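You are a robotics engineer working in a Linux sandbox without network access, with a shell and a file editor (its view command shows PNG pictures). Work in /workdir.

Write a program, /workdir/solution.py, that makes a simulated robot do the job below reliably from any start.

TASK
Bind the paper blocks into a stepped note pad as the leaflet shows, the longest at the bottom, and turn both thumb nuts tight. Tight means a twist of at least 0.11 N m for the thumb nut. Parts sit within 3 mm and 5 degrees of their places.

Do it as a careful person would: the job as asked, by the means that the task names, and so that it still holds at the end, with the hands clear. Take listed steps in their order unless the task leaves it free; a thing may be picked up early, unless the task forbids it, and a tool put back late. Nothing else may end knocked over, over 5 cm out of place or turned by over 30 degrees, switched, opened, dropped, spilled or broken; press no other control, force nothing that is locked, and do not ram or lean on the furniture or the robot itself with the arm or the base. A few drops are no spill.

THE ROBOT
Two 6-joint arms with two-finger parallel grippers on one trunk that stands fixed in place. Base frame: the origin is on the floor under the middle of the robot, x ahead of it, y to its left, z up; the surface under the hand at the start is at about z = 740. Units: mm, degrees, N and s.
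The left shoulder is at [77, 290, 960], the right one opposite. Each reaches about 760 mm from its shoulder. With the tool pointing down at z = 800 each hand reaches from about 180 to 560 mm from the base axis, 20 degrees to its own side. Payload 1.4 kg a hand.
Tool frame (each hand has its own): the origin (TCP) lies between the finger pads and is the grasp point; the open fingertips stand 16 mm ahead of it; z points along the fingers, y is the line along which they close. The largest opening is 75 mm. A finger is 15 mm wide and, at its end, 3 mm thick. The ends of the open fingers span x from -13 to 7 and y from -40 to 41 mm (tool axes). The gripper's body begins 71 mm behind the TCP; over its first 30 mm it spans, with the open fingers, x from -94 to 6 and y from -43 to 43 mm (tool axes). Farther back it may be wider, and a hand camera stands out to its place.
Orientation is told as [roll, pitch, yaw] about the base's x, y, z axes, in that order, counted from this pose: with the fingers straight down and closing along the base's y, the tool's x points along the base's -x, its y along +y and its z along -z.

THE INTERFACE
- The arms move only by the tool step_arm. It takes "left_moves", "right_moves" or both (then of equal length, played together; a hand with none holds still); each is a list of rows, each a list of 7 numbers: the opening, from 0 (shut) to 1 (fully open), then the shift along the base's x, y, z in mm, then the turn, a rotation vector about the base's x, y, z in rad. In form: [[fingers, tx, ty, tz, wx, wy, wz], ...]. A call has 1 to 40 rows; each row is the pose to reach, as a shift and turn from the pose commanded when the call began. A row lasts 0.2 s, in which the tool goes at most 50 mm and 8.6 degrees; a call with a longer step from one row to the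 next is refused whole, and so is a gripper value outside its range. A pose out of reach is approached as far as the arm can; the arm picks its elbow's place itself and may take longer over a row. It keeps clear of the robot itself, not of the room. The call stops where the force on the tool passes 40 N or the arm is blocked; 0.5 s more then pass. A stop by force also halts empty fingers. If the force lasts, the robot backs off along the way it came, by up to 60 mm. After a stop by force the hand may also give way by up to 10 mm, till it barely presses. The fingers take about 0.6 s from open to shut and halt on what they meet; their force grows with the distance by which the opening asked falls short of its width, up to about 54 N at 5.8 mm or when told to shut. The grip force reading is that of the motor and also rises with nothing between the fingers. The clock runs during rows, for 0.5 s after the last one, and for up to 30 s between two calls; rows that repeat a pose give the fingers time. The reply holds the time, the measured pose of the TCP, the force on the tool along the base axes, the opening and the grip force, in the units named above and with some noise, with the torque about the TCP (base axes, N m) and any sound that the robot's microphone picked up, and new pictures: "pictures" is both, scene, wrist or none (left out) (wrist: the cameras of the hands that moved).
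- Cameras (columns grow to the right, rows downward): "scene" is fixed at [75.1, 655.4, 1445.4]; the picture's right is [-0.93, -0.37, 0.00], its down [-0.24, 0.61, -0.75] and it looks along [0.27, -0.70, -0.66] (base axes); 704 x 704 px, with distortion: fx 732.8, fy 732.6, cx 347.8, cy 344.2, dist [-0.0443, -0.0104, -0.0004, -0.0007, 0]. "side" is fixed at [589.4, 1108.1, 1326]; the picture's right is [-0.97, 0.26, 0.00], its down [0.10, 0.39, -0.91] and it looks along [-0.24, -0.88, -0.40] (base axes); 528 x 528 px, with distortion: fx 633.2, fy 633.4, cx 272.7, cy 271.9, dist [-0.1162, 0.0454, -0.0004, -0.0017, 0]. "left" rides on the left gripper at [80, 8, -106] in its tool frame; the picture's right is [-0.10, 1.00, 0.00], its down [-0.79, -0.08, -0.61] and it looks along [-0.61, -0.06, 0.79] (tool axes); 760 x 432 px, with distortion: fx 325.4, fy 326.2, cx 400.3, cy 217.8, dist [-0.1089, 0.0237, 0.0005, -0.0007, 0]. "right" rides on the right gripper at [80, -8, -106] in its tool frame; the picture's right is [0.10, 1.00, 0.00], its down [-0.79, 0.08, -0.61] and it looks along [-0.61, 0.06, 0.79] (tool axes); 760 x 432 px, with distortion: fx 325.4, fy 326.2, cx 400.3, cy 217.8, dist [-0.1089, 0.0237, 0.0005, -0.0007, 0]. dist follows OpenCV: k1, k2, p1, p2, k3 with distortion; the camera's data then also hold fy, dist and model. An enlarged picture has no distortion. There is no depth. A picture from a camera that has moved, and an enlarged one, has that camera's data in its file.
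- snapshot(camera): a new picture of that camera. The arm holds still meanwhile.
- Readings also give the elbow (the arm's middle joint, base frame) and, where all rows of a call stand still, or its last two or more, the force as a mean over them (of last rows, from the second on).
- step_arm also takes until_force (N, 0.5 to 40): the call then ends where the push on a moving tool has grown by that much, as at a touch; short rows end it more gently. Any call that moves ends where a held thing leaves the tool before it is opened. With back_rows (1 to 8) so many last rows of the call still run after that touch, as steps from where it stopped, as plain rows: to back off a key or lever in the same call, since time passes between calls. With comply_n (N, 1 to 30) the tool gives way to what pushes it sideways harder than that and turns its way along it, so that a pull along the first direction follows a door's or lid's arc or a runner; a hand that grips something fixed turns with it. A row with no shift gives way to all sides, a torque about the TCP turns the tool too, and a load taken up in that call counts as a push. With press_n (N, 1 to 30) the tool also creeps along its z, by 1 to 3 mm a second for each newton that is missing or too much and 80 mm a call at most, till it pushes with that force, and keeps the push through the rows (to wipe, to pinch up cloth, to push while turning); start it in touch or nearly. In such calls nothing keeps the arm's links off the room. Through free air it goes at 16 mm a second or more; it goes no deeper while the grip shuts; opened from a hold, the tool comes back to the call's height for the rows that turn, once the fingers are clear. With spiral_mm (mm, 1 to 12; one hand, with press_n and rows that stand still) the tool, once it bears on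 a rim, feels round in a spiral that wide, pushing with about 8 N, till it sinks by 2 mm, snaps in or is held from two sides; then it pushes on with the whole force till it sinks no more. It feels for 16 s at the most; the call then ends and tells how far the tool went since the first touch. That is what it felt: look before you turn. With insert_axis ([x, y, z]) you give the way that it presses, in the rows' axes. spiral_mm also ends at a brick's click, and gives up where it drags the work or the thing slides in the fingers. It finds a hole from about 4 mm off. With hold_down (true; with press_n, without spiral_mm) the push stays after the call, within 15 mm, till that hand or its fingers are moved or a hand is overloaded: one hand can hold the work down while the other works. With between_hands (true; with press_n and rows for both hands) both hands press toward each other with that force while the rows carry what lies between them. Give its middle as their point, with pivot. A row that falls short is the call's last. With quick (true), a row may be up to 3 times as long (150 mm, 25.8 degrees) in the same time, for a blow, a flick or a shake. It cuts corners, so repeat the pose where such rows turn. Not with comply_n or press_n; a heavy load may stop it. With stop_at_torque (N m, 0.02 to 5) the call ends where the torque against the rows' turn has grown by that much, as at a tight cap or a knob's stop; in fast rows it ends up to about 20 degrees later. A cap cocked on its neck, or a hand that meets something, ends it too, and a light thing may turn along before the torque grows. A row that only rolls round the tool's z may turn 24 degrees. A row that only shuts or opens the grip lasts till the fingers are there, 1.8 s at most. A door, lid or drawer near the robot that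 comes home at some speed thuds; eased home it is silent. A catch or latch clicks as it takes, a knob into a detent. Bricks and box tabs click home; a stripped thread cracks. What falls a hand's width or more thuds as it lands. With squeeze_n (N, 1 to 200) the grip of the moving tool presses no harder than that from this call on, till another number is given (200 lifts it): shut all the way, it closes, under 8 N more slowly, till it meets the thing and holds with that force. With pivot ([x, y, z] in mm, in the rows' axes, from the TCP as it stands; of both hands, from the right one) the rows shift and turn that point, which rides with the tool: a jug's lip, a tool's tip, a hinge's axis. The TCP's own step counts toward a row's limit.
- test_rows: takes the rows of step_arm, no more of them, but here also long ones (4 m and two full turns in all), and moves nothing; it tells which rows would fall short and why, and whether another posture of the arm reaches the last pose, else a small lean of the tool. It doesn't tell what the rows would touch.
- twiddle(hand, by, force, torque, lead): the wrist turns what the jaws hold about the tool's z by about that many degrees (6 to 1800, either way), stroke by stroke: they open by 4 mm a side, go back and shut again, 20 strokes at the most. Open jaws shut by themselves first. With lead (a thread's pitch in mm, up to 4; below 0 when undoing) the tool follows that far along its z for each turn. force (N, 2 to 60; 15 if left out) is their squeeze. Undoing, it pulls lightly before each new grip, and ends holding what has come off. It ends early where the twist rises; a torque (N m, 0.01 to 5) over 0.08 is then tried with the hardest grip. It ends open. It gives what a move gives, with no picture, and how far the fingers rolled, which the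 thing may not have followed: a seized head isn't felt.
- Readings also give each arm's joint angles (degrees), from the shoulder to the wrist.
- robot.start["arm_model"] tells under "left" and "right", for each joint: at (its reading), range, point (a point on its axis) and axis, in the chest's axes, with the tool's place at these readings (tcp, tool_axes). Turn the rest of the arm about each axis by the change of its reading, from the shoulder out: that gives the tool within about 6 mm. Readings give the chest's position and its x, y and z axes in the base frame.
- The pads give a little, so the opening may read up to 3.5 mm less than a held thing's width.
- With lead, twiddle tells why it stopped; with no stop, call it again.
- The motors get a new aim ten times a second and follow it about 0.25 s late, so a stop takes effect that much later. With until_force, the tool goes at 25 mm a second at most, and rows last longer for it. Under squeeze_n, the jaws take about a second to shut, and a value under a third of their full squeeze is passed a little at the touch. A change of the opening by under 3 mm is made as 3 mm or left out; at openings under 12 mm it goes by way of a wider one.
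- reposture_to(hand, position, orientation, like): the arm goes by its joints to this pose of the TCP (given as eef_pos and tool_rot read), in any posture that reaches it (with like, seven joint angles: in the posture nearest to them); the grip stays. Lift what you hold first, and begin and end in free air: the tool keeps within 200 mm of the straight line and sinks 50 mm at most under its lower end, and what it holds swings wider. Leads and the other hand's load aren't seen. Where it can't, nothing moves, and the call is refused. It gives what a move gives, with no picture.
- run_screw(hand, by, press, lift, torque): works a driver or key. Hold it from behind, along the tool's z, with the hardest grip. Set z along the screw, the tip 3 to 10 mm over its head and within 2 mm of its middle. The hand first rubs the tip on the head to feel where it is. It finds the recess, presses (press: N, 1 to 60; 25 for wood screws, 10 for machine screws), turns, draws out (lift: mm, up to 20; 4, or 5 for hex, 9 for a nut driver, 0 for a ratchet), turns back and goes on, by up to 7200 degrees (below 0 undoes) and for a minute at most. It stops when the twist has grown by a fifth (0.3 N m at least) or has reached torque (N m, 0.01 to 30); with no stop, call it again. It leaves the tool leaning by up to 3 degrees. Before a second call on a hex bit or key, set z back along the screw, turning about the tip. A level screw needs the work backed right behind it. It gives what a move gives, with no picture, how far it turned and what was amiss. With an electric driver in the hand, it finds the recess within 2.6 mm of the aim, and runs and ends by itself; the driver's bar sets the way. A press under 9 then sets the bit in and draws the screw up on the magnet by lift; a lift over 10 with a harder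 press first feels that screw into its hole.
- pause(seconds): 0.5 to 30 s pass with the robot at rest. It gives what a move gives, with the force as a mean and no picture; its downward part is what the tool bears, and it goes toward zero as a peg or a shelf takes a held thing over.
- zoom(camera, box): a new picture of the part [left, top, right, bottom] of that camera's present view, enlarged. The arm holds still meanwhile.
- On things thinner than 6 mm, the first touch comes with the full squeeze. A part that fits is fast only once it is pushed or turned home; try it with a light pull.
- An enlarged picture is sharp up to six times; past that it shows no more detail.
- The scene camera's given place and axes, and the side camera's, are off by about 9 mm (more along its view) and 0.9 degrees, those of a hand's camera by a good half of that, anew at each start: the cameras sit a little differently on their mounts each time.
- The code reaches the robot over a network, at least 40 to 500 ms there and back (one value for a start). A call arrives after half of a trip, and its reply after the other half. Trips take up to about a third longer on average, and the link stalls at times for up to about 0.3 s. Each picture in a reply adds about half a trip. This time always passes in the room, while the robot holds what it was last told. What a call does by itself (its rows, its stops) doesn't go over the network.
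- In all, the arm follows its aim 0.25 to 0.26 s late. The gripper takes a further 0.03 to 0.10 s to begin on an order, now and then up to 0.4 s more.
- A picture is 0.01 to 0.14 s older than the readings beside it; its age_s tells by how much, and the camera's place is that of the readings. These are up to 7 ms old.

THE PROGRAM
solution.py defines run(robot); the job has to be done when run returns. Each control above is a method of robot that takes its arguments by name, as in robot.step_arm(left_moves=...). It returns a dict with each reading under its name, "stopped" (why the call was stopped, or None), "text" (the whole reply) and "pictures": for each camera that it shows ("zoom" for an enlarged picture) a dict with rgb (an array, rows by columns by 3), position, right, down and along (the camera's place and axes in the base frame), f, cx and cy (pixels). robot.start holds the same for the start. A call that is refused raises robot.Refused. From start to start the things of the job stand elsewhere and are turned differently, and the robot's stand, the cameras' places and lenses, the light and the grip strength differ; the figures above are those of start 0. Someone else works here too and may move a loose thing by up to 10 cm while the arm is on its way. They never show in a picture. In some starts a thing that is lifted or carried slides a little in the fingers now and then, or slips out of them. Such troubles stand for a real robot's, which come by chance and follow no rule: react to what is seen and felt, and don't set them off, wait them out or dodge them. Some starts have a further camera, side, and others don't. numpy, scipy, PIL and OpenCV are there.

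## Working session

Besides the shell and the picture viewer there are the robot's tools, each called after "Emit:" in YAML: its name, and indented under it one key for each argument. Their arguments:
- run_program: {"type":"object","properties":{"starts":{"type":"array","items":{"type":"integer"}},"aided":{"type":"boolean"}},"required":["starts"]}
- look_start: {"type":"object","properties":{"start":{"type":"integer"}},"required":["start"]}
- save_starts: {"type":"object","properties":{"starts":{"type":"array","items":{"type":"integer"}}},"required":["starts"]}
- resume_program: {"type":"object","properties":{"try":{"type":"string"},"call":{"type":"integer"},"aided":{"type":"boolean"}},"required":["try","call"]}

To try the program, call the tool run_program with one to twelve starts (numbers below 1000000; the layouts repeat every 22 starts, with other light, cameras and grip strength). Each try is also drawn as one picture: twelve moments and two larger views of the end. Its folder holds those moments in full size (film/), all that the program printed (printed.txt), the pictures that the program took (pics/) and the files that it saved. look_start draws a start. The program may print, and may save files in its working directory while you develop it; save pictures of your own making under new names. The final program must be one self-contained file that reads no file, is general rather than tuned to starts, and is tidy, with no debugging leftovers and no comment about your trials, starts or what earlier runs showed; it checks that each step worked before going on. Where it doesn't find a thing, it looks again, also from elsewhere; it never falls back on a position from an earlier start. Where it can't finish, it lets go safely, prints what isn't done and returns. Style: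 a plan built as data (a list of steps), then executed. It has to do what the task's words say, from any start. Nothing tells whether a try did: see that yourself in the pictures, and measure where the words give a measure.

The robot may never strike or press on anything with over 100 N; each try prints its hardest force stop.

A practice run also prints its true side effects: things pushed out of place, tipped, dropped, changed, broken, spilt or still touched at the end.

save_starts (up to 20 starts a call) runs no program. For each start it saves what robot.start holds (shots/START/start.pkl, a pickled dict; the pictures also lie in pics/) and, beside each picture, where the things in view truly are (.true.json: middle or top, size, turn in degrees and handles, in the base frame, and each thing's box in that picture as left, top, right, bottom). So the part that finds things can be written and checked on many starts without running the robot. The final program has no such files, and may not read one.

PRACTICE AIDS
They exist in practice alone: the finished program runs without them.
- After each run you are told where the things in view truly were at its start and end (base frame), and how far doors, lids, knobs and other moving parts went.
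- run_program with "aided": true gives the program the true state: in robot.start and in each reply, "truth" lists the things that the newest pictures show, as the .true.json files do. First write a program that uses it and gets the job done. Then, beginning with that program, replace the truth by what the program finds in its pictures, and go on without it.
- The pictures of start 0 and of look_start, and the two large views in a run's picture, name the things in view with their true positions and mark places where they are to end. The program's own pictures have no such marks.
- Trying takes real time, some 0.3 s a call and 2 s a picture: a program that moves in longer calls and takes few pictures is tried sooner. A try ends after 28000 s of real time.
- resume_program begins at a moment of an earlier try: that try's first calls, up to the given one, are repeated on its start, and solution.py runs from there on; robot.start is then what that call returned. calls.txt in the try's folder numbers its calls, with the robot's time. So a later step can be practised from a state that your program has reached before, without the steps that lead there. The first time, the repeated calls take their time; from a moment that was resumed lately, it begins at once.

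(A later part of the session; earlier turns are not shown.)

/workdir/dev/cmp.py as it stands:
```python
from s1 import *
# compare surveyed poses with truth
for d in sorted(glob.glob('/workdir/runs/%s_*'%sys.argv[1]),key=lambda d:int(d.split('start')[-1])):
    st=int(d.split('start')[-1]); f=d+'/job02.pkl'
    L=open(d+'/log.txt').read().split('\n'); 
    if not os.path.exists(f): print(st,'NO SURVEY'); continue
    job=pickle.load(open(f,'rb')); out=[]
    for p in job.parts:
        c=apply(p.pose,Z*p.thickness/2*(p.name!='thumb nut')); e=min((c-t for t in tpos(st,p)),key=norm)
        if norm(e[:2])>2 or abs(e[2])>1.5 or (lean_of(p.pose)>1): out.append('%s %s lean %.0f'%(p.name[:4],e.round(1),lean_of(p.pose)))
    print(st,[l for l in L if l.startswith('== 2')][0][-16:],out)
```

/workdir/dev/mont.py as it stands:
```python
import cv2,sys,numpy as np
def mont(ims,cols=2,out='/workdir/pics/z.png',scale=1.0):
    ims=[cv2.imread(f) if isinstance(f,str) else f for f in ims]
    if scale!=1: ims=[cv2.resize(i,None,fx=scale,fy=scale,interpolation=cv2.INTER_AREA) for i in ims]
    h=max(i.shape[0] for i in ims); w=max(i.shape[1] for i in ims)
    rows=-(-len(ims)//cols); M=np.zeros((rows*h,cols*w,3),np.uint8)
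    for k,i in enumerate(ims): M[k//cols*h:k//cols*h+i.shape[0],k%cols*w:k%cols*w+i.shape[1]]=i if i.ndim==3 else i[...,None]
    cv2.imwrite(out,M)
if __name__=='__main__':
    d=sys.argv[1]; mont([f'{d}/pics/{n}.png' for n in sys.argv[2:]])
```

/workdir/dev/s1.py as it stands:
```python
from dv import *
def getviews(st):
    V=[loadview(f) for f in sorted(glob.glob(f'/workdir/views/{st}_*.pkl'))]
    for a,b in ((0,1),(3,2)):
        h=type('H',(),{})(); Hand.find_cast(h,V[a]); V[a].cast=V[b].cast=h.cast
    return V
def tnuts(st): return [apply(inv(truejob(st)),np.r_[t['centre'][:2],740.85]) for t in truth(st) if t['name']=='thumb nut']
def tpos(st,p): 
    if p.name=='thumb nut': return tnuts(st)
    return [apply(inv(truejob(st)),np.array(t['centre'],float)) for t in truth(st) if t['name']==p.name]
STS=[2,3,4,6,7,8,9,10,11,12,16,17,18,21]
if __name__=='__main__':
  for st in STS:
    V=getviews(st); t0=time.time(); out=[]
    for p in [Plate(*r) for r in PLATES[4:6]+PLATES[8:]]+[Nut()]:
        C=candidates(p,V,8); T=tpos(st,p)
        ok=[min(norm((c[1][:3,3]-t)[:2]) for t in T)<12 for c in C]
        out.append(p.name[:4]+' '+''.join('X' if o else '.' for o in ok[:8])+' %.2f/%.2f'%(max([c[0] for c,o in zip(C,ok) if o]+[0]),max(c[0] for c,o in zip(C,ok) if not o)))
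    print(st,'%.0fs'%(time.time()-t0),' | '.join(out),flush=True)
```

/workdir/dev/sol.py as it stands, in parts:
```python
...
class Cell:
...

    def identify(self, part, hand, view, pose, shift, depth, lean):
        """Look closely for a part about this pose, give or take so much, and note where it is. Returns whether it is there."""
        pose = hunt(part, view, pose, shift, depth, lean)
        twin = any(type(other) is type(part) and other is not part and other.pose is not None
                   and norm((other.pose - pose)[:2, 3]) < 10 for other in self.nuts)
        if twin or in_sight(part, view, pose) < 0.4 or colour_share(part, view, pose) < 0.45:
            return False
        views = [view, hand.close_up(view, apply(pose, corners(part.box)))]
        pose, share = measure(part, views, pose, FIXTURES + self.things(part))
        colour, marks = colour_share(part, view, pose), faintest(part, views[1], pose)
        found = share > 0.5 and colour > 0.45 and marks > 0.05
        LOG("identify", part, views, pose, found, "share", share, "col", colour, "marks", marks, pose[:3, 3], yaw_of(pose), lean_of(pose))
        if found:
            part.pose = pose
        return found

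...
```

```bash
cd /workdir/dev; python3 cmp.py 033; cd ../runs; cat 033_*/log.txt | grep -A1 sides | grep -v '^--' | paste - - | awk '{$1="";print}' | grep -E "False|bindin|front|thumb" | sed 's/identify//; s/share/s/; s/marks [-0-9.]*//' | cut -c1-120; echo; cat 033_*/log.txt | grep "True" | grep -vE "bindin|front|thumb" | awk '{for(i=1;i<=NF;i++){if($i=="share")s=$(i+1); if($i=="marks")m=$(i+1); if($i=="col")c=$(i+1)} if(s<ms||!ms)ms=s; if(m<mm||!mm)mm=m; if(c<mc||!mc)mc=c} END{print "blocks min",ms,mc,mm}'; grep -h "fail\|fingers\|!!" 033_*/log.txt | tr '\n' ' '
```

```text
25  call 41 t 102   ['oran [-2.   0.8  0.4] lean 0', 'bind [-1.4  2.   1.3] lean 0']
28   call 41 t 93   ['bind [0.1 0.2 0.4] lean 19']
31  call 55 t 123   ['bind [-0.   1.3 -0.1] lean 16']
32   call 44 t 97   []
33   call 39 t 99   ['bind [ 0.7 -0.8 -0.2] lean 20', 'thum [-4.5 -9.3 13. ] lean 0']
38   call 38 t 83   []
 [ 1. 44. -1. 3552.3 3838.8 2349.1]  #1 purple False s 0.38 col 0.66  [-10.1 113.1 4.1] 179.43 1.00
 [ 17. 17. 5. 1661.6 4755.5 114.6]  #6 bindin False s 0.32 col 0.93  [-96. -59.6 1.8] 76.09 4.00
 [46 52]  #7 thumb True s 0.61 col 0.91  [-177.8 -60.1 0.8] 0.00 0.04
 [32 23]  #8 thumb True s 0.63 col 0.92  [-133.9 29.3 0.8] -0.01 0.06
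 [ 0. 89. 59. 4239.9 286.5 744.8]  #10 orange False s 0.60 col 0.92  [15.8 -8.8 21.6] 0.07 0.00
 [ 1. 17. 0. 458.4 4755.5 3953.4]  #11 front False s 0.23 col 0.50  [ 107.1 -103. 16.3] -178.54 3.90
 [ 75. 69. 15. 1375.1 515.7 -171.9]  #12 bindin False s 0.58 col 0.61  [ 42.7 -146. 14. ] 89.06 0.16
 [ 0. 79. 58. 229.2 2692.9 3838.8]  #15 bindin False s 0.38 col 0.98  [-74.4 186.3 14. ] 0.99 0.02
 [ 16. 63. 5. 974. 57.3 -286.5]  #16 bindin False s 0.34 col 0.91  [-35. 178.7 2.2] 87.72 4.57
 [61. 79. 42. 57.3 57.3 57.3]  #17 bindin False s 0.43 col 0.83  [-59.5 104.6 25. ] -1.17 3.56
 [ 80. 67. 46. 2234.5 2578.3 2463.7]  #19 front True s 0.73 col 0.67  [-97.5 186.4 13.9] 0.98 0.31
 [ 76. 71. 86. 4755.5 4411.8 4125.3]  #20 bindin True s 0.66 col 0.94  [-95.5 -52.4 0.8] 88.60 0.40
 [ 1. 47. 0. 3495. 3838.8 2234.5]  #1 purple False s 0.38 col 0.60  [ -9.7 113.9 4.1] 179.59 1.01
 [ -4. 74. 72. 401.1 -573. 57.3]  #5 front False s 0.51 col 0.38  [ 137.7 -182.5 6. ] -179.45 9.37
 [ 59. 66. 78. 4068. 4182.6 3495. ]  #6 bindin True s 0.72 col 0.95  [-137. -252.7 12. ] 86.44 18.92
 [52 41]  #7 thumb True s 0.66 col 0.89  [-166.7 -32.5 0.9] -0.03 0.10
 [42 36]  #8 thumb True s 0.61 col 0.95  [-153.7 31.1 0.8] -0.01 0.07
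 [ 0. 69. 1. 4297.2 630.3 -802.1]  #11 orange False s 0.58 col 0.92  [ 0.5 -10.3 24.9] -1.48 0.00
 [ -4. 18. 9. 2406.4 401.1 171.9]  #12 orange False s 0.39 col 0.84  [-38.5 -4. 8.5] -175.90 10.16
 [ -1. 83. 86. -1031.3 -458.4 0. ]  #13 front False s 0.45 col 0.45  [147.9 -99.5 1.9] -171.50 6.23
 [ 0. 73. 74. 114.6 -744.8 0. ]  #14 front False s 0.44 col 0.45  [ 145.7 -182.1 2.8] -179.42 4.64
 [ -1. 65. 44. 3896.1 114.6 171.9]  #16 orange False s 0.58 col 0.97  [13.7 8.6 19.3] -0.30 0.00
 [ 80. 60. 53. 2291.8 2234.5 2349.1]  #19 front True s 0.77 col 0.82  [-95.9 186. 14. ] 1.03 0.09
 [38 0 58 68 43]  #1 purple False s 0.37 col 0.60  [ -9.8 113.4 4.1] 179.45 1.02
 [ 2. 76. 5. 5042. -57.3 -57.3]  #2 teal p False s 0.65 col 0.90  [ 32.8 -104.9 13.9] -178.86 0.11
 [ 67. 62. 0. 4984.7 4182.6 4010.7]  #4 bindin False s 0.45 col 0.32  [-73.3 102.1 14. ] 178.60 0.32
 [ 68. 14. 53. 3724.2 -229.2 -114.6]  #5 bindin False s 0.52 col 0.92  [ -87.7 -248.6 18.9] -0.87 7.88
 [51 33]  #6 thumb True s 0.66 col 0.84  [-164.6 -12.4 0.8] 0.00 0.07
 [34 21]  #7 thumb True s 0.65 col 0.89  [-108.3 23.6 0.8] 0.00 0.08
 [80 72 77 69 -4]  #9 blue p False s 0.78 col 0.77  [ 33.5 -184. 15.1] -0.66 2.95
 [ 79. 83. 74. 4010.7 -744.8 -57.3]  #10 teal p False s 0.75 col 0.76  [ 37.3 -104. 15.5] 0.72 3.20
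 [ -1. 83. 42. 3666.9 -171.9 687.5]  #12 orange False s 0.61 col 0.81  [13.6 -7.1 19.9] 0.45 0.00
 [ 4. 34. 1. 1203.2 2864.8 2177.2]  #13 front False s 0.25 col 0.47  [ 110.1 -101.8 13.2] -178.64 0.00
 [ 74. 70. 76. 4068. 4354.5 3781.5]  #14 bindin True s 0.78 col 0.84  [ 7.6 -226.6 11.5] 89.13 15.57
 [ 0. 72. 50. 3896.1 744.8 458.4]  #17 orange False s 0.57 col 0.94  [12.9 9.2 20.3] -0.05 0.00
 [ 16. 22. 8. 343.8 -57.3 4182.6]  #20 front False s 0.26 col 0.47  [79.5 59.6 -0. ] 78.58 0.10
 [ 20. 7. 20. 0. -573. 916.7]  #22 front False s 0.27 col 0.54  [95.7 0. 7.7] -171.52 10.71
 [53 29 52 42 50]  #23 front True s 0.77 col 0.47  [-96.1 185.8 14. ] 0.91 0.05
 [ 1. 52. 0. 3323.2 3838.8 2864.8]  #1 purple False s 0.32 col 0.58  [ -9.4 112.9 4.1] 179.24 0.94
 [ 68. 85. 85. 3265.9 0. 229.2]  #3 teal p False s 0.76 col 0.95  [ 38. -104.8 13.9] 1.00 0.37
 [ 83. 55. 68. 4812.8 -57.3 0. ]  #4 teal p False s 0.73 col 0.95  [ 38. -104.9 13.9] -179.00 0.38
 [ 43. -3. 83. 0. 57.3 -171.9]  #5 teal p False s 0.28 col 0.64  [ 9.2 -127.2 41.8] -11.26 8.84
 [ 35. 64. 51. 4297.2 4125.3 4125.3]  #7 bindin True s 0.76 col 0.73  [ -41.3 -381.5 -0. ] 53.64 0.06
 [43 48]  #8 thumb True s 0.67 col 0.93  [-158.2 -44.8 0.9] 0.01 0.04
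 [39 39]  #9 thumb True s 0.59 col 0.76  [-184.4 -101.6 0.8] 0.06 0.04
 [ 77. 83. 74. 4068. -744.8 -229.2]  #11 teal p False s 0.77 col 0.82  [ 37.9 -104.6 15.4] 0.78 2.93
 [ 51. 71. 18. -114.6 -171.9 229.2]  #12 teal p False s 0.50 col 0.47  [ 35.5 -133.5 14. ] -4.41 0.19
 [ 0. 89. 57. 4182.6 458.4 687.5]  #14 orange False s 0.60 col 0.94  [12. -8.4 21.5] -0.17 0.00
 [ 5. 31. 0. 1260.5 3094. 2291.8]  #15 front False s 0.22 col 0.49  [ 110. -102.2 13.9] -178.68 0.00
 [ 0. 16. 74. 2177.2 171.9 -343.8]  #16 front False s 0.29 col 0.47  [ 49.3 -127.1 6.8] -94.28 6.47
 [ 1. 69. 51. 3724.2 458.4 687.5]  #19 orange False s 0.58 col 0.97  [13.3 9.5 20.6] -0.13 0.00
 [ 74. 66. 50. 2463.7 2692.9 2291.8]  #22 front True s 0.75 col 0.85  [-94.2 186.3 14. ] 1.03 0.03
 [ 1. 46. 0. 3437.7 3953.4 2578.3]  #1 purple False s 0.38 col 0.55  [ -9.6 113.4 4.1] 179.59 0.97
 [45 37]  #6 thumb True s 0.60 col 0.96  [-139.5 6.7 13.9] -0.01 0.00
 [28 8]  #7 thumb True s 0.62 col 0.86  [-24.7 53.7 0.9] 0.02 0.05
 [ 0. 87. 51. 3552.3 114.6 859.4]  #10 orange False s 0.62 col 0.94  [13.2 -8.6 20.7] 0.26 0.00
 [ 11. 6. 73. -229.2 229.2 286.5]  #11 orange False s 0.38 col 0.61  [ 66.8 -340.1 15.3] 138.16 11.19
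 [ 0. 17. 1. 286.5 4297.2 4469.1]  #12 front False s 0.24 col 0.48  [ 108.2 -103.3 16.8] -178.36 0.11
 [ 38. 41. 13. 1604.3 3838.8 3495. ]  #13 bindin True s 0.72 col 0.49  [ 42.7 -317.9 9.4] 143.00 20.15
 [ 1. 67. 38. 3838.8 458.4 974. ]  #14 orange False s 0.61 col 0.96  [11.8 10.1 22.3] 0.51 0.00
 [ 36. 53. 47. 2692.9 2692.9 2119.9]  #17 front True s 0.76 col 0.55  [-95.2 185.7 14. ] 0.97 0.11
 [ 0. 43. 0. 3437.7 3781.5 2291.8]  #1 purple False s 0.39 col 0.59  [ -9.8 114.1 4.1] 179.68 1.04
 [ 15. 15. 10. 687.5 859.4 -630.3]  #6 bindin False s 0.32 col 0.86  [ -72.4 -259.9 4. ] 13.78 0.01
 [47 30]  #7 thumb True s 0.62 col 0.90  [-136.8 -35.5 0.8] -0.01 0.03
 [45 13]  #8 thumb True s 0.61 col 0.91  [-163.4 42.6 0.8] -0.00 0.04
 [ 0. 90. 52. 4239.9 630.3 286.5]  #11 orange False s 0.61 col 0.87  [11.7 -9. 22.5] -0.22 0.00
 [ 76. 83. 67. 4526.4 4239.9 4583.7]  #12 bindin True s 0.78 col 0.88  [ 19.3 -285.9 17. ] 20.62 0.10
 [ 1. 74. 50. 4526.4 573. 515.7]  #13 orange False s 0.59 col 0.95  [12.4 10.1 22.2] -0.02 0.00
 [ 72. 59. 50. 2291.8 2635.6 2234.5]  #16 front True s 0.76 col 0.58  [-95.2 186. 14. ] 1.05 0.16

blocks min 0.73 0.50 0.37
fingers   left 0.76 fingers   right 0.78 fingers   left 0.81 fingers   right 0.79 fingers   left 0.73 fingers   right 0.68 fingers   left 0.79 fingers   right 0.77 fingers   left 0.77 fingers   right 0.75 fingers   left 0.77 fingers   right 0.74 
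```

```bash
cd /workdir; ls; ls src dev runs | head -120; wc -l src/*.py; cat solution.py; cat dev/build.py; cat dev/dv.py
```

```text
dev
pics
runs
shots
solution.py
src
start0
tab.py
views
dev:
__pycache__
build.py
c1.py
cal.pkl
cal1.py
cal2.py
cal3.py
cam.py
cmp.py
coarse.py
dv.py
edge.py
f1.py
fing.py
fing2.py
finger.pkl
fr.py
h.py
jig.py
kin.py
mont.py
n1.py
n2.py
n3.py
n4.py
par.pkl
s1.py
s2.py
s3.py
s4.py
s5.py
s6.py
sol.py
t1.py
t2.py
t3.py
t4.py
v1.py

runs:
002_start1
004_start3
005_start1
006_start21
006_start8
007_start1
008_start1
009_start1
010_start1
011_start1
012_start1
013_start1
014_start1
015_start1
015_start14
015_start2
015_start5
016_start1
017_start1
018_start1
019_start1
020_start1
021_start1
022_start1
023_start1
024_start1
025_start1
026_start1
027_start1
029_start3
029_start4
030_start10
030_start11
030_start12
030_start16
030_start17
030_start18
030_start2
030_start21
030_start6
030_start7
030_start8
030_start9
031_start11
031_start7
032_start7
033_start25
033_start28
033_start31
033_start32
033_start33
033_start38

src:
a_geom.py
b_arm.py
c_view.py
d_jig.py
e_hand.py
f_parts.py
f_search.py
g_room.py
h_cell.py
i_job.py
   91 src/a_geom.py
  216 src/b_arm.py
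  224 src/c_view.py
  112 src/d_jig.py
  111 src/e_hand.py
  104 src/f_parts.py
  127 src/f_search.py
  102 src/g_room.py
  134 src/h_cell.py
  283 src/i_job.py
 1504 total
import sys; sys.path.insert(0,'/workdir/dev')
from dv import *
def run(robot):
    HOOK['stop']=2
    try: sol.run(Rec(robot))
    except Stop: pass
import glob,sys
src=''.join(open(f).read() for f in sorted(glob.glob('/workdir/src/[a-z]_*.py')))
open('/workdir/dev/sol.py','w').write(src)
if len(sys.argv)>1: open('/workdir/solution.py','w').write(src)
import sys,os,time,pickle,json,glob
sys.path.insert(0,'/workdir/dev')
from sol import *
from mont import mont
np.set_printoptions(precision=2,suppress=True,linewidth=170)
def show(e): return np.r_[e[:3],np.degrees(e[3:])]
def truth(st):
    th={}
    for f in glob.glob(f'/workdir/shots/{st%22}/pics/*.true.json'):
        for t in json.load(open(f))['things']: th[(t['name'],tuple(t['centre']))]=t
    return list(th.values())
def truejob(st):
    b=([t for t in truth(st) if t['name']=='back board']+[dict(centre=(543,10) if st%22==10 else (493,-90),yaw=-90)])[0]
    return flat((*b['centre'][:2],740),b['yaw']+90)
def draw(view,edges,pose=np.eye(4),sc=1,im=None,col=(0,255,0),mask=False):
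    if im is None:
        im=(255*(view.rgb[...,::-1]/255.)**.75).astype(np.uint8)
        if mask: im[view.free==0,2]=90
        im=cv2.resize(im,None,fx=sc,fy=sc,interpolation=cv2.INTER_CUBIC)
    p=view.project(apply(pose,edges[:,:3])); ok=view.shows(p)
    for q in p[ok]:
        x,y=np.round((q+.5)*sc-.5).astype(int); im[y:y+1+(sc>1),x:x+1+(sc>1)]=col
    return im
NAMES=[('purple paper block',134,3),('blue paper block',126,3),('teal paper block',118,3),('green paper block',110,3),('yellow paper block',102,3),('orange paper block',94,3),('red paper block',86,3),('pink paper block',78,3),('front cover',70,2),('binding bar',22,5)]
def trueparts(st):
    J=inv(truejob(st)); out=[]
    for n,l,t,*r in PLATES:
        p=Plate(n,l,t,*r); T=([x for x in truth(st) if x['name']==n]+[None])[0]
        if T is None: continue
        p.pose=J@flat((*T['centre'][:2],754 if l>30 else max(740.85,T['centre'][2]-2.5)),T['yaw']+90); out.append(p)
    return out
def calib(robot,st):
    job=truejob(st); L,R=Hand(robot,'left',job),Hand(robot,'right',job)
    for h,s in ((R,-1),(L,1)):
        h.go(tool((-100,s*120,170),0,10)); sh=h.snapshot()
        f=h.find_fingers(sh); v,share=h.locate([sh],rough=True)
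        h.go(tool((-60,s*60,110),-s*20,25)); v,share2=h.locate([h.snapshot()]); print(h.name,'fingers %.2f jig %.2f %.2f'%(f,share,share2))
        h.go(tool((-100,s*120,170),0,10),tool((-200,s*270,200)))
    return L,R
def keep(name,*objs):
    rb=[o.robot for o in objs if hasattr(o,'robot')]
    for o in objs:
        if hasattr(o,'robot'): o.robot=None; o.reply=None
    pickle.dump(objs,open(name,'wb'))
    for o in objs:
        if hasattr(o,'robot'): o.robot=rb[0]
class Rec:
    """records replies (without pixels) for offline replay"""
    def __init__(s,robot):
        s.n=0; s.robot=robot; s.start=robot.start; s.Refused=robot.Refused; s.f=open('rec.pkl','wb'); pickle.dump(robot.start,s.f)
    def __getattr__(s,name):
        def call(**k):
            s.n+=1
            try: r=getattr(s.robot,name)(**k)
            except s.Refused as e:
                pickle.dump((name,k,str(e)),s.f); s.f.flush(); raise
            q=dict(r); q['pictures']={c:{**p,'rgb':int(p['rgb'][::7,::7].sum())} for c,p in r.get('pictures',{}).items()}
            pickle.dump((name,k,q),s.f); s.f.flush(); return r
        return call
class End(Exception): pass
class Replay:
    class Refused(Exception): pass
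    def __init__(s,d):
        s.d=d=sorted(glob.glob(f'/workdir/runs/{d}*'),key=len)[0]; f=open(d+'/rec.pkl','rb'); s.start=pickle.load(f); s.log=[]; s.i=0
        try:
            while 1: s.log.append(pickle.load(f))
        except EOFError: pass
        s.files=[x for x in sorted(glob.glob(d+'/pics/*.png'),key=lambda x:int(os.path.basename(x).split('_')[0])) if not os.path.basename(x).startswith('000_')]
        s.map={}; k=0
        for i,(n,a,r) in enumerate(s.log):
            if isinstance(r,dict):
                for c in r['pictures']:
                    while k<len(s.files) and not s.files[k].endswith('_'+c+'.png'): k+=1
                    if k<len(s.files): s.map[i,c]=s.files[k]; k+=1
    def get(s,i):
        n,a,r=s.log[i]; r=dict(r); r['pictures']={c:{**p,'rgb':cv2.imread(s.map[i,c])[...,::-1].copy()} for c,p in r['pictures'].items()}
        for c,p in r['pictures'].items(): assert int(p['rgb'][::7,::7].sum())==s.log[i][2]['pictures'][c]['rgb']
        return r
    def __getattr__(s,name):
        def call(**k):
            if s.i>=len(s.log) or s.log[s.i][0]!=name: raise End(f'{s.i}: {name}')
            s.i+=1
            if isinstance(s.log[s.i-1][2],str): raise s.Refused(s.log[s.i-1][2])
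            return s.get(s.i-1)
        return call
import sol
NPIC=[0]
def LOG(tag,part=None,views=None,pose=None,*a):
    f=lambda x:(np.array2string(show(x) if x.shape==(6,) else x,precision=1,suppress_small=True) if isinstance(x,np.ndarray) else '%.2f'%x if isinstance(x,(float,np.floating)) else str(x))
    n=''
    if views is not None and SAVE[0]:
        NPIC[0]+=1; n='#%d'%NPIC[0]; os.makedirs('dbg',exist_ok=True)
        ims=[draw(v,part.edges(apply(inv(pose),v.pose[:3,3])),pose) if pose is not None else v.rgb[...,::-1] for v in views]
        mont(ims,cols=len(ims),out='dbg/%03d.jpg'%NPIC[0])
    line=' '.join([tag,n,part.name[:6] if part else '']+[f(x) for x in a])
    if QUIET[0]: open('log.txt','a').write(line+'\n')
    else: print(line)
SAVE=[True]; QUIET=[True]
sol.LOG=LOG
def startno(): return int(os.getcwd().split('start')[-1].split('_')[0])
def dump(job,name):
    rb=job.robot; job.robot=None; rs=[h.reply for h in job.hands]
    for h in job.hands: h.robot=None; h.reply=None
    pickle.dump(job,open(name,'wb')); job.robot=rb
    for h,r in zip(job.hands,rs): h.robot=rb; h.reply=r
def load(name,robot):
    job=pickle.load(open(name,'rb')); job.robot=robot
    for h in job.hands: h.robot=robot
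    return job
def shot_of(f):
    d=json.load(open(f[:-4]+'.json')); d['rgb']=cv2.imread(f)[...,::-1].copy(); return d
def saveview(v,name):
    pickle.dump(dict(rgb=v.rgb,pose=v.pose,f=v.focal[0],fy=v.focal[1],cx=v.centre[0],cy=v.centre[1],dist=v.dist,free=v.free),open(name,'wb'))
def loadview(name):
    d=pickle.load(open(name,'rb')); v=View(d,d['pose']); v.free=d['free']; return v

class Stop(Exception): pass
HOOK=dict(stop=None)
def STEP_HOOK(job,index,name):
    LOG('== %d %s  call %d t %.0f'%(index,name,getattr(job.robot,'n',0),time.time()-T0)); dump(job,'job%02d.pkl'%index)
    if HOOK['stop']==index: raise Stop()
sol.STEP_HOOK=STEP_HOOK; T0=time.time()
def print_(*a): print(*a); LOG('!!',None,None,None,*a)
sol.print=print_
```

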